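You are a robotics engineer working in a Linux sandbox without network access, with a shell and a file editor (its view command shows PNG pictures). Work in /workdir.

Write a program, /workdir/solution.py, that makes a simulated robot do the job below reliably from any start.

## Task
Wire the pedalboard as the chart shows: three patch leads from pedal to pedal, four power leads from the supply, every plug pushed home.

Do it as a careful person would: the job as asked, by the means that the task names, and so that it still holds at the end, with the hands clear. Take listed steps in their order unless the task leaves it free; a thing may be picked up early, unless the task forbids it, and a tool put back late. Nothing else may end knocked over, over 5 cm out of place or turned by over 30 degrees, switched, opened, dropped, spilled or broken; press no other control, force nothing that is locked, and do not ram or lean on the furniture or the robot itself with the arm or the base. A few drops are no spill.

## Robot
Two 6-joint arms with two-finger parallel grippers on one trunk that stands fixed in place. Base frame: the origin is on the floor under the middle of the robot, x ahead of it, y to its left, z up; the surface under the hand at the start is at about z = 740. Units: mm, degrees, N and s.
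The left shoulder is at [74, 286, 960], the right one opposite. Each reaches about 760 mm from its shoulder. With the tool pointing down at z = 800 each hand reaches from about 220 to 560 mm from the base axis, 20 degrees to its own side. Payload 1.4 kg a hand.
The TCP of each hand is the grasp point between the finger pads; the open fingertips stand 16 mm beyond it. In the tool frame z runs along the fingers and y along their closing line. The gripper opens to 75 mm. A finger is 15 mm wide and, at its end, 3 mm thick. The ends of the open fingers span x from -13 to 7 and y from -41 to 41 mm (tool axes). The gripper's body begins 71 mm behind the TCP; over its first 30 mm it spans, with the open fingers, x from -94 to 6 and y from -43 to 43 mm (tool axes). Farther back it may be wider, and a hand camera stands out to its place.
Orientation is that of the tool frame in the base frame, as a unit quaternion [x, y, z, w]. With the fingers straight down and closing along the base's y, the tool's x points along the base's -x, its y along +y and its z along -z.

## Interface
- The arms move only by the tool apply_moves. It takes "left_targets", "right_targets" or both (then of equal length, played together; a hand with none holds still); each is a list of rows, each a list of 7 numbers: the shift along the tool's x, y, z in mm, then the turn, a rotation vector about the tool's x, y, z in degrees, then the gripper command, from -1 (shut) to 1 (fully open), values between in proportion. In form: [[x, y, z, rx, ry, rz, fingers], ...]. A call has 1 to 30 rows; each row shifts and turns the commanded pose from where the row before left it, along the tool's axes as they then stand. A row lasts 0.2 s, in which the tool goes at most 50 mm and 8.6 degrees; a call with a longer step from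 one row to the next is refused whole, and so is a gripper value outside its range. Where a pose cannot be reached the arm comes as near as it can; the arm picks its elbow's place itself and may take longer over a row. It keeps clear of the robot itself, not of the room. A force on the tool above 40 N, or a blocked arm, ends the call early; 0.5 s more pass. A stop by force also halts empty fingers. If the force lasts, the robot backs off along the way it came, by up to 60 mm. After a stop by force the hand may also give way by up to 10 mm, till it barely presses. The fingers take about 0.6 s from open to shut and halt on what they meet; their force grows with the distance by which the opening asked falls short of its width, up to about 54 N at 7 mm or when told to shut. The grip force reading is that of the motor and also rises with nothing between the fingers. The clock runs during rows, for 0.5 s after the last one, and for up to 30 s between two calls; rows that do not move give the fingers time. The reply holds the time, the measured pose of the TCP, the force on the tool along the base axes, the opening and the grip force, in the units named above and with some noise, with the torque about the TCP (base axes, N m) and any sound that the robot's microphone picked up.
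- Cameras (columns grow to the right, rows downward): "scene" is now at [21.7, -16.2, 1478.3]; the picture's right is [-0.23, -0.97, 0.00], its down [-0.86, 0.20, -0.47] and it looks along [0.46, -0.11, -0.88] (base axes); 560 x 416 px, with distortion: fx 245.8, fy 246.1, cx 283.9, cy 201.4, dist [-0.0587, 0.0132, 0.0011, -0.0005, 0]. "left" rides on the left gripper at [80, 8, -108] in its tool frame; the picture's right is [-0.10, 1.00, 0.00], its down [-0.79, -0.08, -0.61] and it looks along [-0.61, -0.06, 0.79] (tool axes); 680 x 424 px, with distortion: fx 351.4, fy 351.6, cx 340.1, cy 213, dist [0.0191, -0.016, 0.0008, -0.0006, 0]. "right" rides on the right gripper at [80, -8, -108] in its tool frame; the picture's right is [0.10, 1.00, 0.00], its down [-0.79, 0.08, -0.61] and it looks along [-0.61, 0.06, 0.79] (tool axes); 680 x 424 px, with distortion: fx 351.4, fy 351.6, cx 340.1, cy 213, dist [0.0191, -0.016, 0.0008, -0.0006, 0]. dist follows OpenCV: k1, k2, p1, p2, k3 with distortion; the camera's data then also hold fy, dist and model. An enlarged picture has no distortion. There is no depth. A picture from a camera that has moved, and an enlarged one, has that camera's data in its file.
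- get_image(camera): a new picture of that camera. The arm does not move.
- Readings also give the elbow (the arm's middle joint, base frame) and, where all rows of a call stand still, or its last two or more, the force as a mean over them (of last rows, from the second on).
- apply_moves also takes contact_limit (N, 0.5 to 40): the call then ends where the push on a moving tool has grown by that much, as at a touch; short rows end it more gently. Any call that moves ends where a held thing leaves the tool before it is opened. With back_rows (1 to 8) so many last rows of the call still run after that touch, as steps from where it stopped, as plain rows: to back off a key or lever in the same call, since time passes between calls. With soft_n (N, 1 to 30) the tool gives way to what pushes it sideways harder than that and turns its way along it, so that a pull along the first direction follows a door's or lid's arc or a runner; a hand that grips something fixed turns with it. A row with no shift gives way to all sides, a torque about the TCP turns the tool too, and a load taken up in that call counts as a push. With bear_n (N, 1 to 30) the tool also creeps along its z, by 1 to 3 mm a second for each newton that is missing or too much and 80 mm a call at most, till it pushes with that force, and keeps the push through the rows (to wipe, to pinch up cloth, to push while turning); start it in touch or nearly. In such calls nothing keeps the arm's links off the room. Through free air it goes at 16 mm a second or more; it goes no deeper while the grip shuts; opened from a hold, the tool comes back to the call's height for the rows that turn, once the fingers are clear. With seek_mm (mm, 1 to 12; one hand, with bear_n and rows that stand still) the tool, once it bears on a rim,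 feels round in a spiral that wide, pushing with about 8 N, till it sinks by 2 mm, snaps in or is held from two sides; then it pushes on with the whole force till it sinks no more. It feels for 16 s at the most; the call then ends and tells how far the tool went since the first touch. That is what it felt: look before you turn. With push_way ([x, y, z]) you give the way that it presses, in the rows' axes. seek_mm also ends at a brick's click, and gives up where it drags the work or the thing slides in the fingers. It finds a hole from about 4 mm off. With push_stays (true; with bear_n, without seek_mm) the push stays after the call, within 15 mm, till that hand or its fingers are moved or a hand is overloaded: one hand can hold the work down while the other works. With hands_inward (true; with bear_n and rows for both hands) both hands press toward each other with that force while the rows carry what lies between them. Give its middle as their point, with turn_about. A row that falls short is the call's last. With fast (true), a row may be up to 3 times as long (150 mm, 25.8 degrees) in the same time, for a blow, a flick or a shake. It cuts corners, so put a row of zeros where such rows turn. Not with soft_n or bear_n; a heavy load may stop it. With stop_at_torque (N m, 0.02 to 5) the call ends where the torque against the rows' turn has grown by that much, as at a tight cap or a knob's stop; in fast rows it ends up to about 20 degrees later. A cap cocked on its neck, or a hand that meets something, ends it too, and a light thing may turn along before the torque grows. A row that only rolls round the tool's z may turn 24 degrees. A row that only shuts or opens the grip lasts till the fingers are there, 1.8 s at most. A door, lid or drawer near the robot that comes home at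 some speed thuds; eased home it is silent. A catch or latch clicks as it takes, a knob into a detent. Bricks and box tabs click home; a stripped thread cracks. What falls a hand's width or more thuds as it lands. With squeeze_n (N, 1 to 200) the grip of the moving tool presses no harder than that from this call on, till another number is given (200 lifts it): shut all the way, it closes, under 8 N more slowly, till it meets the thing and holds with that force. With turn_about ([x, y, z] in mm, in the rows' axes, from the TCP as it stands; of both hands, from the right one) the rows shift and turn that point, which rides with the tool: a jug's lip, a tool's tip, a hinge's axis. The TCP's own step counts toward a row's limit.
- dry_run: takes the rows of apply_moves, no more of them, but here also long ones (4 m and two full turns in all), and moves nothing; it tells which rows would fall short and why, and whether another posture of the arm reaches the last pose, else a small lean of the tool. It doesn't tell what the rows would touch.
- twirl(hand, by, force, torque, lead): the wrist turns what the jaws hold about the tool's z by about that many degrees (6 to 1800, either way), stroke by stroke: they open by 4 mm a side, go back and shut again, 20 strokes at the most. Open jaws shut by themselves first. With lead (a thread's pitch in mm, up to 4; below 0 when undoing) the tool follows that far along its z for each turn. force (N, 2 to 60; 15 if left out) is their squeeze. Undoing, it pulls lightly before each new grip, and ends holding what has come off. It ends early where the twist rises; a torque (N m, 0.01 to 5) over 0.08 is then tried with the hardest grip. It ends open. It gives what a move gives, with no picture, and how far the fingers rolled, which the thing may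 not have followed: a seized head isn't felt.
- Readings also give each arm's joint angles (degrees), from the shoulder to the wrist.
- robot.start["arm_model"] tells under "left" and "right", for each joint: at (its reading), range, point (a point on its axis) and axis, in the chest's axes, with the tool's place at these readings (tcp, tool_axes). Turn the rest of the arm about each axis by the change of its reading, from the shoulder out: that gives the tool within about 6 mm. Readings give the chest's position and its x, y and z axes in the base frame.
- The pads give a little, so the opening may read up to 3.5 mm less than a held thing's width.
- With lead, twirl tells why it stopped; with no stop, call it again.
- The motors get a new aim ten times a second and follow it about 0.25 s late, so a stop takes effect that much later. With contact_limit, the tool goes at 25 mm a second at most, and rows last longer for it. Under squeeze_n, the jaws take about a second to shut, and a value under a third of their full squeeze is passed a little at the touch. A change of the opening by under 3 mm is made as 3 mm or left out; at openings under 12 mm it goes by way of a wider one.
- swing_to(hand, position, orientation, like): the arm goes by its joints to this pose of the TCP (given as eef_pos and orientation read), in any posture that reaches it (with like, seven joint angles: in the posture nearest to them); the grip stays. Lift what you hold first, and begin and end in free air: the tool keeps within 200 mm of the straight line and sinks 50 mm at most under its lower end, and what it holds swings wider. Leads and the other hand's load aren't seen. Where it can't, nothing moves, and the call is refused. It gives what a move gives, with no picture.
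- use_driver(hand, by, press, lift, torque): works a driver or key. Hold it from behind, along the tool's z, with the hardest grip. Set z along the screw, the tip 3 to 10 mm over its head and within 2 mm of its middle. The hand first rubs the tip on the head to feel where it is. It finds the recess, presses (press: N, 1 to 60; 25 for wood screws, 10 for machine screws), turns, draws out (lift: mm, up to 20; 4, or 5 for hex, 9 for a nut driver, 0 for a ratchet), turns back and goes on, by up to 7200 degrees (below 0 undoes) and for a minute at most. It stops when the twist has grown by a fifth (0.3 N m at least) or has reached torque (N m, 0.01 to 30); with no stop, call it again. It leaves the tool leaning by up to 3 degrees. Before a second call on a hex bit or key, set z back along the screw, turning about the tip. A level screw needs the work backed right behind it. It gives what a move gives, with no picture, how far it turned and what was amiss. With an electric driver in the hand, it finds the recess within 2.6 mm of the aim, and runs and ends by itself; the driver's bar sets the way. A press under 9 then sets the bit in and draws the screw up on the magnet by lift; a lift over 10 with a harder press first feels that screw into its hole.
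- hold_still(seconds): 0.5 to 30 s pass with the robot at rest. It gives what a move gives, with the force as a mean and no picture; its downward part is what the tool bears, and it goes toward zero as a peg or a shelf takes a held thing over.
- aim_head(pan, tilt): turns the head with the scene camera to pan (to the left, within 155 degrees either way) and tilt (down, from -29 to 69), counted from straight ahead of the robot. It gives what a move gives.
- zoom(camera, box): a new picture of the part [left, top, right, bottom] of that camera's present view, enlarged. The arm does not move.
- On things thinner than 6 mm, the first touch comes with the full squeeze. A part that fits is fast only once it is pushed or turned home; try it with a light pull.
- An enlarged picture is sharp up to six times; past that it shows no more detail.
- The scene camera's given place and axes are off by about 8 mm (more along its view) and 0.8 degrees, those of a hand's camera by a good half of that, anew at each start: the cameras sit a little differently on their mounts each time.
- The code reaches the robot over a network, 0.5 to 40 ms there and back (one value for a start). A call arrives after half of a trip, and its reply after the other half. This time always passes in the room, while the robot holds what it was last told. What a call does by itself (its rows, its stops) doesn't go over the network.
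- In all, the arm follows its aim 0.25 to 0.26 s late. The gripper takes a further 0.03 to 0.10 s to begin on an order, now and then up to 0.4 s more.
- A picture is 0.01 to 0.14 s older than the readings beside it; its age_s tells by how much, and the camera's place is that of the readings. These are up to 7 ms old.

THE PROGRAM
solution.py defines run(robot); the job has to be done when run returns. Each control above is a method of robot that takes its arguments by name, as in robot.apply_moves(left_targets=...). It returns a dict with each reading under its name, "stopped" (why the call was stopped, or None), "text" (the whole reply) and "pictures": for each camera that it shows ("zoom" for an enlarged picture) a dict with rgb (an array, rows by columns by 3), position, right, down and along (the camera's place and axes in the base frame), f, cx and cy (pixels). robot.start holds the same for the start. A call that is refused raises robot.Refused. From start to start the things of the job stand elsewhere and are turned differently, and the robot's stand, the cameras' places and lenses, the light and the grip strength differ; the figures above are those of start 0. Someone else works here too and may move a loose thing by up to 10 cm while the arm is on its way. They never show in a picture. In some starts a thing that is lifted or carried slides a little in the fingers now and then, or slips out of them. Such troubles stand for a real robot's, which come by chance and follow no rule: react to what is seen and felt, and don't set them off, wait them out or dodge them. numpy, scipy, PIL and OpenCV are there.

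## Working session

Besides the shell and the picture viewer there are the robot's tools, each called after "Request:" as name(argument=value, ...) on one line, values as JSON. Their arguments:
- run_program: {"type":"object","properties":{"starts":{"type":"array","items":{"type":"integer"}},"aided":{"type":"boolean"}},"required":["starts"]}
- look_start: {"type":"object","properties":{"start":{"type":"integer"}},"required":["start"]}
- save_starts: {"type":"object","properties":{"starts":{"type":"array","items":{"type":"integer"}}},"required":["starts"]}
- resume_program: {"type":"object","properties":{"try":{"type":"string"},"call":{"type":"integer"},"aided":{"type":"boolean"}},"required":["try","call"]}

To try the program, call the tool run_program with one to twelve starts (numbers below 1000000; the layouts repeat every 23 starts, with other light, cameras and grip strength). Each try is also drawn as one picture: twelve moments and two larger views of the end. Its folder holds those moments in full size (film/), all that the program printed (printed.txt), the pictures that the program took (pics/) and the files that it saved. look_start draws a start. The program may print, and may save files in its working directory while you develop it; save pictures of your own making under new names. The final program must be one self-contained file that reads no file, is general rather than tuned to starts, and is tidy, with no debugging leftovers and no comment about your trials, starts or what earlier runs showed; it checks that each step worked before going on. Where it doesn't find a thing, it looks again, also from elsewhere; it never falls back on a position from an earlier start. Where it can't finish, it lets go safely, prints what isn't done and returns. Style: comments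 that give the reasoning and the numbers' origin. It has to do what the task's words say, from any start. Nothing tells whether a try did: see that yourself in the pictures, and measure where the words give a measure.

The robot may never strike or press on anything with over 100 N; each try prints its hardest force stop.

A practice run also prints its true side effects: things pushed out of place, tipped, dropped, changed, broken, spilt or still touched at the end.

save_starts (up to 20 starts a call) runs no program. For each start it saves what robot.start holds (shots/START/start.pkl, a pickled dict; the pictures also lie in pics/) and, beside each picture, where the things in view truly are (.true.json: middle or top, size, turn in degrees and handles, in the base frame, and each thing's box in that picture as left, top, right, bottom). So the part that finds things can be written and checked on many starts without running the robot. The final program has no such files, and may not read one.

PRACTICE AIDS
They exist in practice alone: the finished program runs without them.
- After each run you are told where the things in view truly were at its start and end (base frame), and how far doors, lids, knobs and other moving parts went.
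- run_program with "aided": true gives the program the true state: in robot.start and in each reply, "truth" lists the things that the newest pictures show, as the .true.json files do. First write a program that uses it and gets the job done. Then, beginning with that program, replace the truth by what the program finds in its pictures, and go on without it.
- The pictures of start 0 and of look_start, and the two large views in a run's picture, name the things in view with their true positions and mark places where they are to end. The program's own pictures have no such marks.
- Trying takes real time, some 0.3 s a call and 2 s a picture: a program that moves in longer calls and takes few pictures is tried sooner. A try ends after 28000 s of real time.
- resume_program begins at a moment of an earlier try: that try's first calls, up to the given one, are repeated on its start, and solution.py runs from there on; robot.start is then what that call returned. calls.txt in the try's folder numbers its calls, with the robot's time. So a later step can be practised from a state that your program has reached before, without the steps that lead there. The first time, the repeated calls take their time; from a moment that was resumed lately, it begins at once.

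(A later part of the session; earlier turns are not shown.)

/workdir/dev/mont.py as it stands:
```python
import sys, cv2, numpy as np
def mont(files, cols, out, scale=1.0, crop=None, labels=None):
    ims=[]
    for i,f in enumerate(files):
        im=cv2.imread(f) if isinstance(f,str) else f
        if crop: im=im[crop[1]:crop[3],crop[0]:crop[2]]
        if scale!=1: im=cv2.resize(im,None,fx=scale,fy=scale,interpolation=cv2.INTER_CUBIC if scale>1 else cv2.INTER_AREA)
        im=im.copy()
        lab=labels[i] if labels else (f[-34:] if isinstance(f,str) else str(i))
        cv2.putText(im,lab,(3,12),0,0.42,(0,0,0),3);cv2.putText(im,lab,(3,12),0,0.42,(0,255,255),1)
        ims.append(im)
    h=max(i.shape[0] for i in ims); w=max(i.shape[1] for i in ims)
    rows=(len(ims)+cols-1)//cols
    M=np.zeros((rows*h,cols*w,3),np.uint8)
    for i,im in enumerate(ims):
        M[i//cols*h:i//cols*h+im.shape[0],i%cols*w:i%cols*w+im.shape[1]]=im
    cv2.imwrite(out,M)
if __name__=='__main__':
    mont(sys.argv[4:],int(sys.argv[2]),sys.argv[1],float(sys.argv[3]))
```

View /workdir/dev/m1.png

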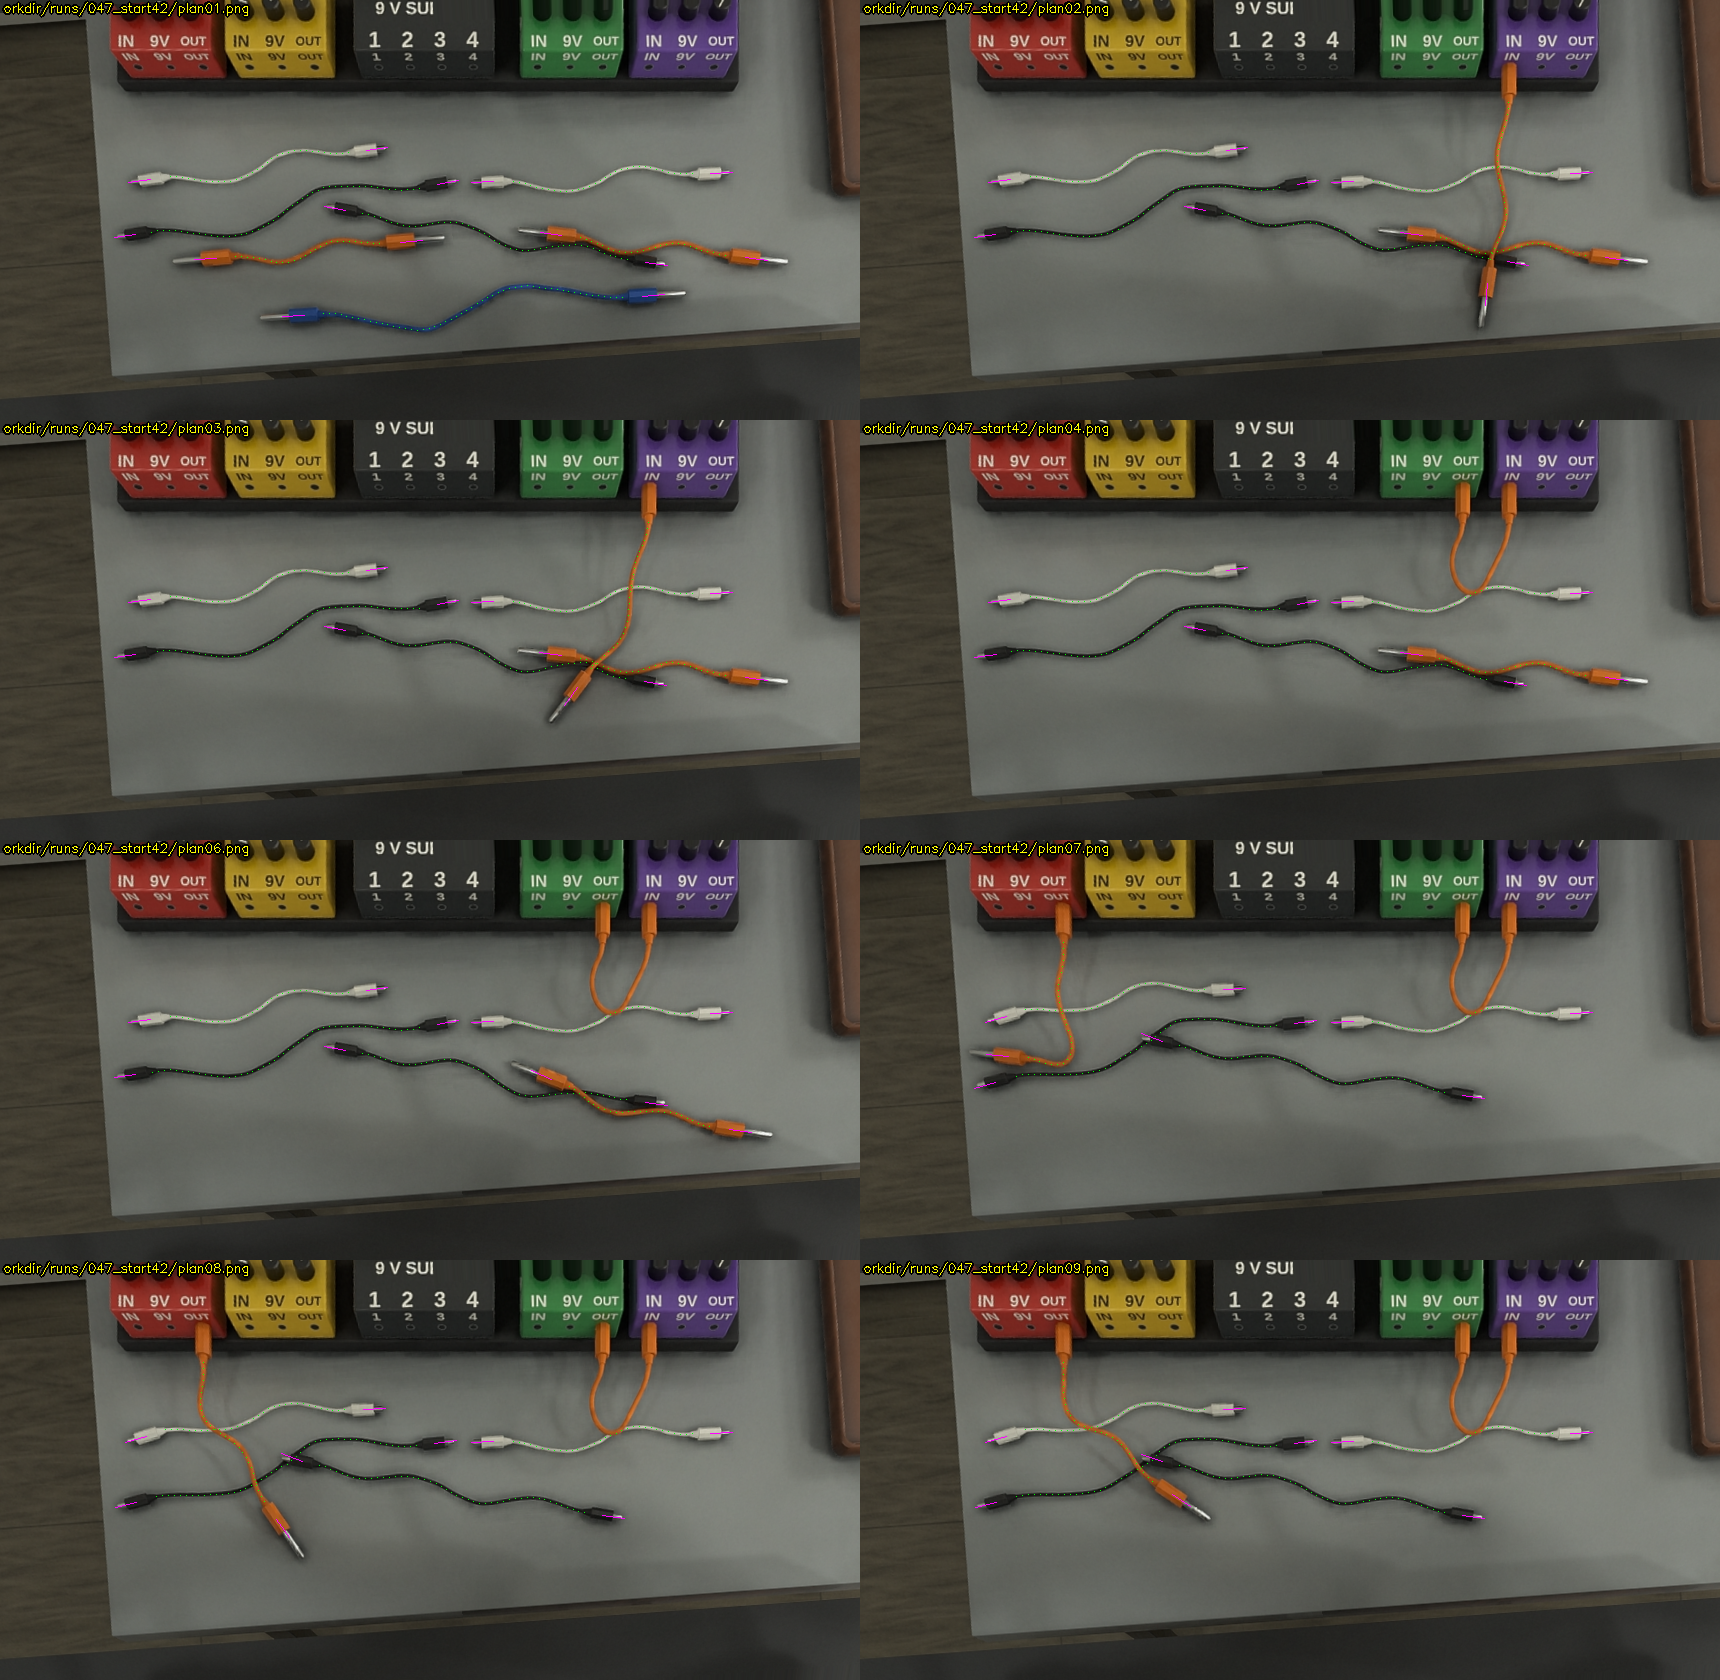

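```bash
cd /workdir/dev; R=/workdir/runs/047_start42; sed -n '/round 1 /,/round 2 /p' $R/log.txt | grep -v ' lead ' | cut -c1-200 | head -40; sed -n 26,50p $R/calls.txt | tr '\n' ';'; ls $R/film $R/pics | head -60 | tr '\n' ' '; python mont.py m1.png 3 1 $R/film/0[0-5]*
```

```text
== round 1 call 27 t 52.00 real 48.59
slid ([0.2 0.1 0.0] 0.01)
   <d001>
 step 9.81 orange [-168.5 214.0] 93.31 right (0.00 15.00 30.00 0.00) [0.0 0.0] REVERB IN (0 [-104.2 -70.0] [-180.8 -142.2] 142.00)
    or 10.02 orange [-168.5 214.0] 93.31 left (0.00 0.00 30.00 0.00) [0.0 0.0] DRIVE OUT (0 [-104.2 212.7] [-180.8 142.2] -142.00)
    or 10.76 blue [-225.7 125.9] 93.03 left (-16.00 0.00 20.00 0.00) [0.0 0.0] PHASE OUT (0 [-123.2 112.6] [-204.1 -166.1] -106.17)
  no marks right 4
  near (([-0.1 10.6] 1.14 1.16))
   <d002>
   <d003>
   <d004>
  hover [-0.9 -0.1 4.6] [-0.9 -0.1 3.6] [-6.3 0.4 3.6] z 3.63 [0.2 -0.7 1.6] 2.01
     settle [-0.4 -3.9 -14.8] [-1.1 0.1 0.2]
     settle [0.3 0.6 1.8] [0.3 -0.1 0.0]
     settle [0.3 0.6 -12.2] [0.3 -0.1 0.0]
     settle [-0.3 -0.8 -1.6] [0.1 -0.0 0.1]
  down [-0.6 0.4 -1.1] (0.80 2.40 2.20)
  grip 12.50 [0.8 -0.2 1.2]
  lags (11)
   <d005>
  hold [-0.2 0.6 -0.0] [0.1 0.7 -0.0] 1.19 at [7.8 0.6 -14.4] 12.50
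  ! (heard: thud, thud)
  lags (5 4 4 5 3 4 3 3 3 3)
  look right 21 [-0.3 0.3 0.3] [0.1 -0.0 0.0] res [-0.2 0.3 0.1] 2
  target [0.1 -0.4 -0.3]
   <d006>
  hold [0.9 -0.5 -0.5] [0.3 -1.3 -0.4] 1.54 at [8.8 0.1 -14.9] 12.50
     settle [4.2 -1.5 -2.2] [0.1 0.3 0.1]
     settle [0.1 -0.0 0.9] [-0.2 -0.3 0.2]
     step -4 [-2.1 1.1 1.3]
     step -2.50 [-1.9 0.8 -0.0]
     step -1 [-1.8 0.1 -1.0]
  mark 58
    F 1.50 [7.4 -0.6 1.5] [0.1 -0.7 -0.5]
    F 1.50 [11.5 -1.1 1.0] [-0.4 0.1 -0.2]
    F 1.50 [11.7 -0.9 -1.0] [-0.4 0.7 0.0]
    F 4.50 [11.9 -0.6 -0.9] [-0.3 0.8 0.1]
    F 7.50 [18.0 -0.2 0.7] [-0.1 -0.2 -0.1]
  brace -22.41 0.00 25.00 0.00 give 0.60 apart 147.00 q [34.2 53.9 63.0 41.1 103.7 28.3] 0.60
    F 10.50 [23.5 0.3 0.8] [0.4 -0.1 0.2] [-4.3 3.0 2.6]
26 45.4 s get_image;27 52.0 s apply_moves;28 52.0 s zoom;29 52.0 s zoom;30 62.5 s apply_moves;31 64.5 s apply_moves;32 64.5 s get_image;33 64.6 s zoom;34 64.9 s zoom;35 66.0 s apply_moves;36 67.1 s apply_moves;37 68.3 s apply_moves;38 69.2 s apply_moves;39 70.5 s apply_moves;40 71.5 s apply_moves;41 71.5 s zoom;42 73.2 s apply_moves;43 74.1 s apply_moves;44 75.0 s apply_moves;45 76.0 s apply_moves;46 76.9 s apply_moves;47 77.8 s apply_moves;48 78.8 s apply_moves;49 80.0 s apply_moves;50 80.9 s apply_moves;/workdir/runs/047_start42/film: 00_0s.png 01_25s.png 02_52s.png 03_80s.png 04_104s.png 05_132s.png 06_182s.png 07_231s.png 08_296s.png 09_370s.png 10_459s.png 11_553s.png  /workdir/runs/047_start42/pics: 000_left.json 000_left.png 000_right.json 000_right.png 000_scene.json 000_scene.png 005_scene.json 005_scene.png 006_zoom.json 006_zoom.png 008_left.json 008_left.png 011_left.json 011_left.png 013_left.json 013_left.png 015_left.json 015_left.png 018_left.json 018_left.png 022_right.json 022_right.png 025_right.json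 025_right.png 027_right.json 027_right.png 029_right.json 029_right.png 032_right.json 032_right.png 035_zoom.json 035_zoom.png 036_zoom.json 036_zoom.png 040_right.json 040_right.png 041_zoom.json 041_zoom.png 042_zoom.json 042_zoom.png 050_zoom.json 050_zoom.png 063_right.json 063_right.png 064_zoom.json 
```

View /workdir/dev/m1.png

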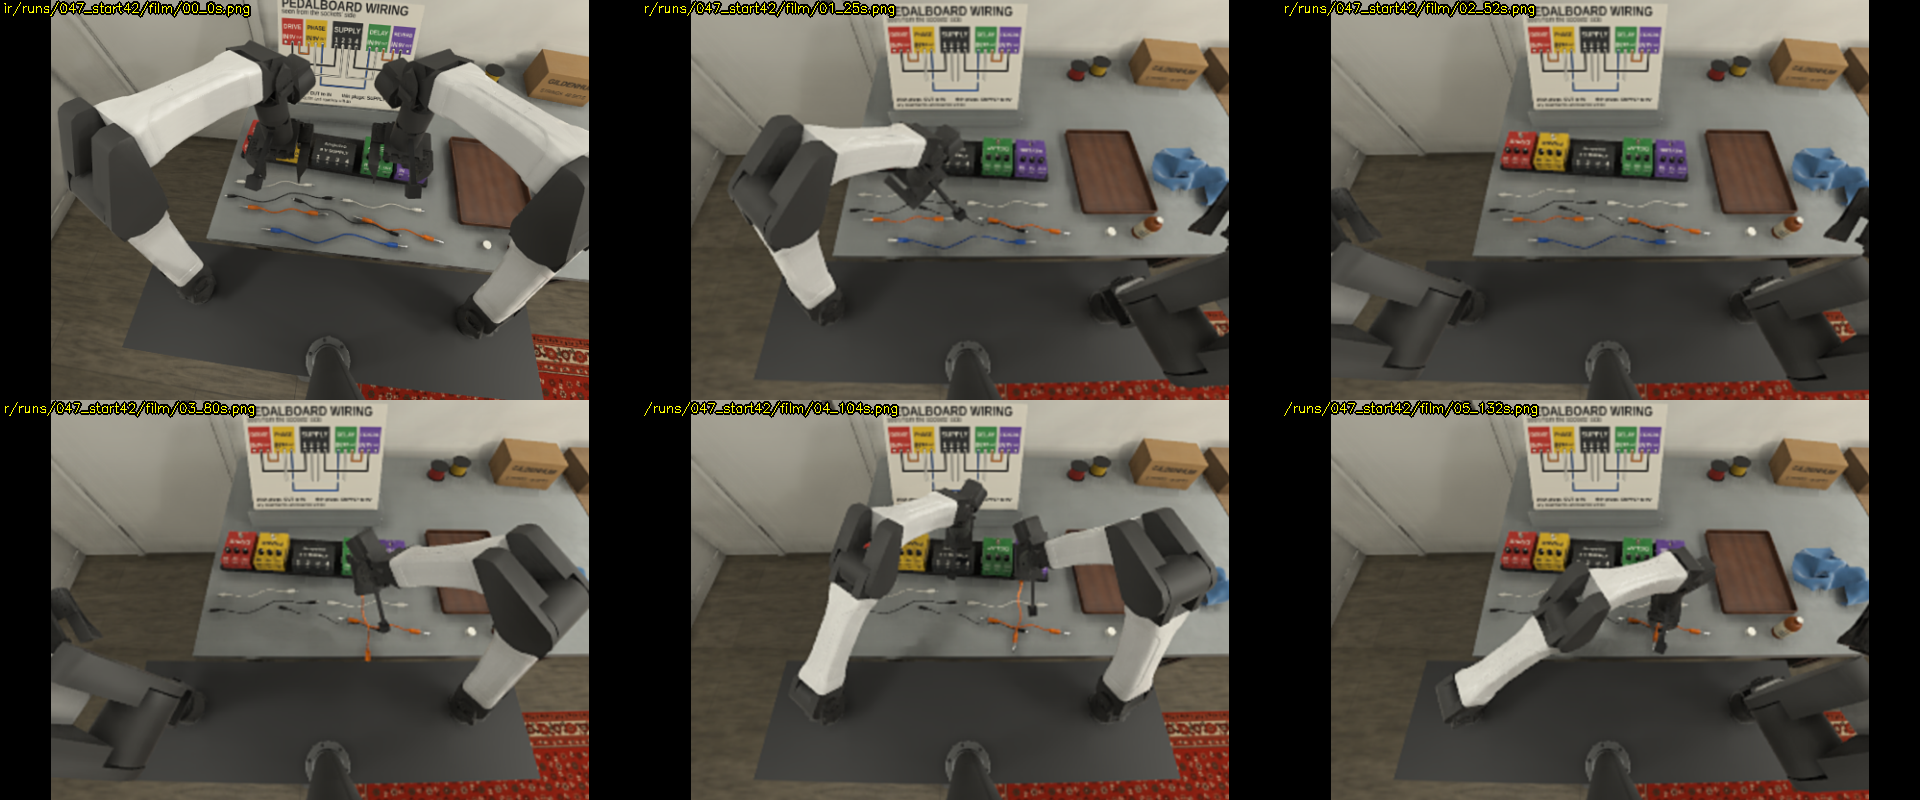

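```bash
cd /workdir/dev; cat > pl.py <<'E'
import sys,cv2; from mont import mont
ims=[];labs=[]
for a in sys.argv[1:]:
    run,rs=a.split(':')
    for r in rs.split(','):
        im=cv2.imread('/workdir/runs/%s/plan%02d.png'%(run.replace('s','_start') if 'start' not in run else run,int(r)))
        if im is not None: ims.append(im[40:390,50:790]); labs.append(run+' r'+r)
mont(ims,3 if len(ims)>6 else 2,'m1.png',0.88 if len(ims)>6 else 1.2,labels=labs)
E
python pl.py 047s35:9,11,14,15,17,22 047s34:16,17,18,19,20,23 047s36:10,11,12
```

```text
(no output)
```

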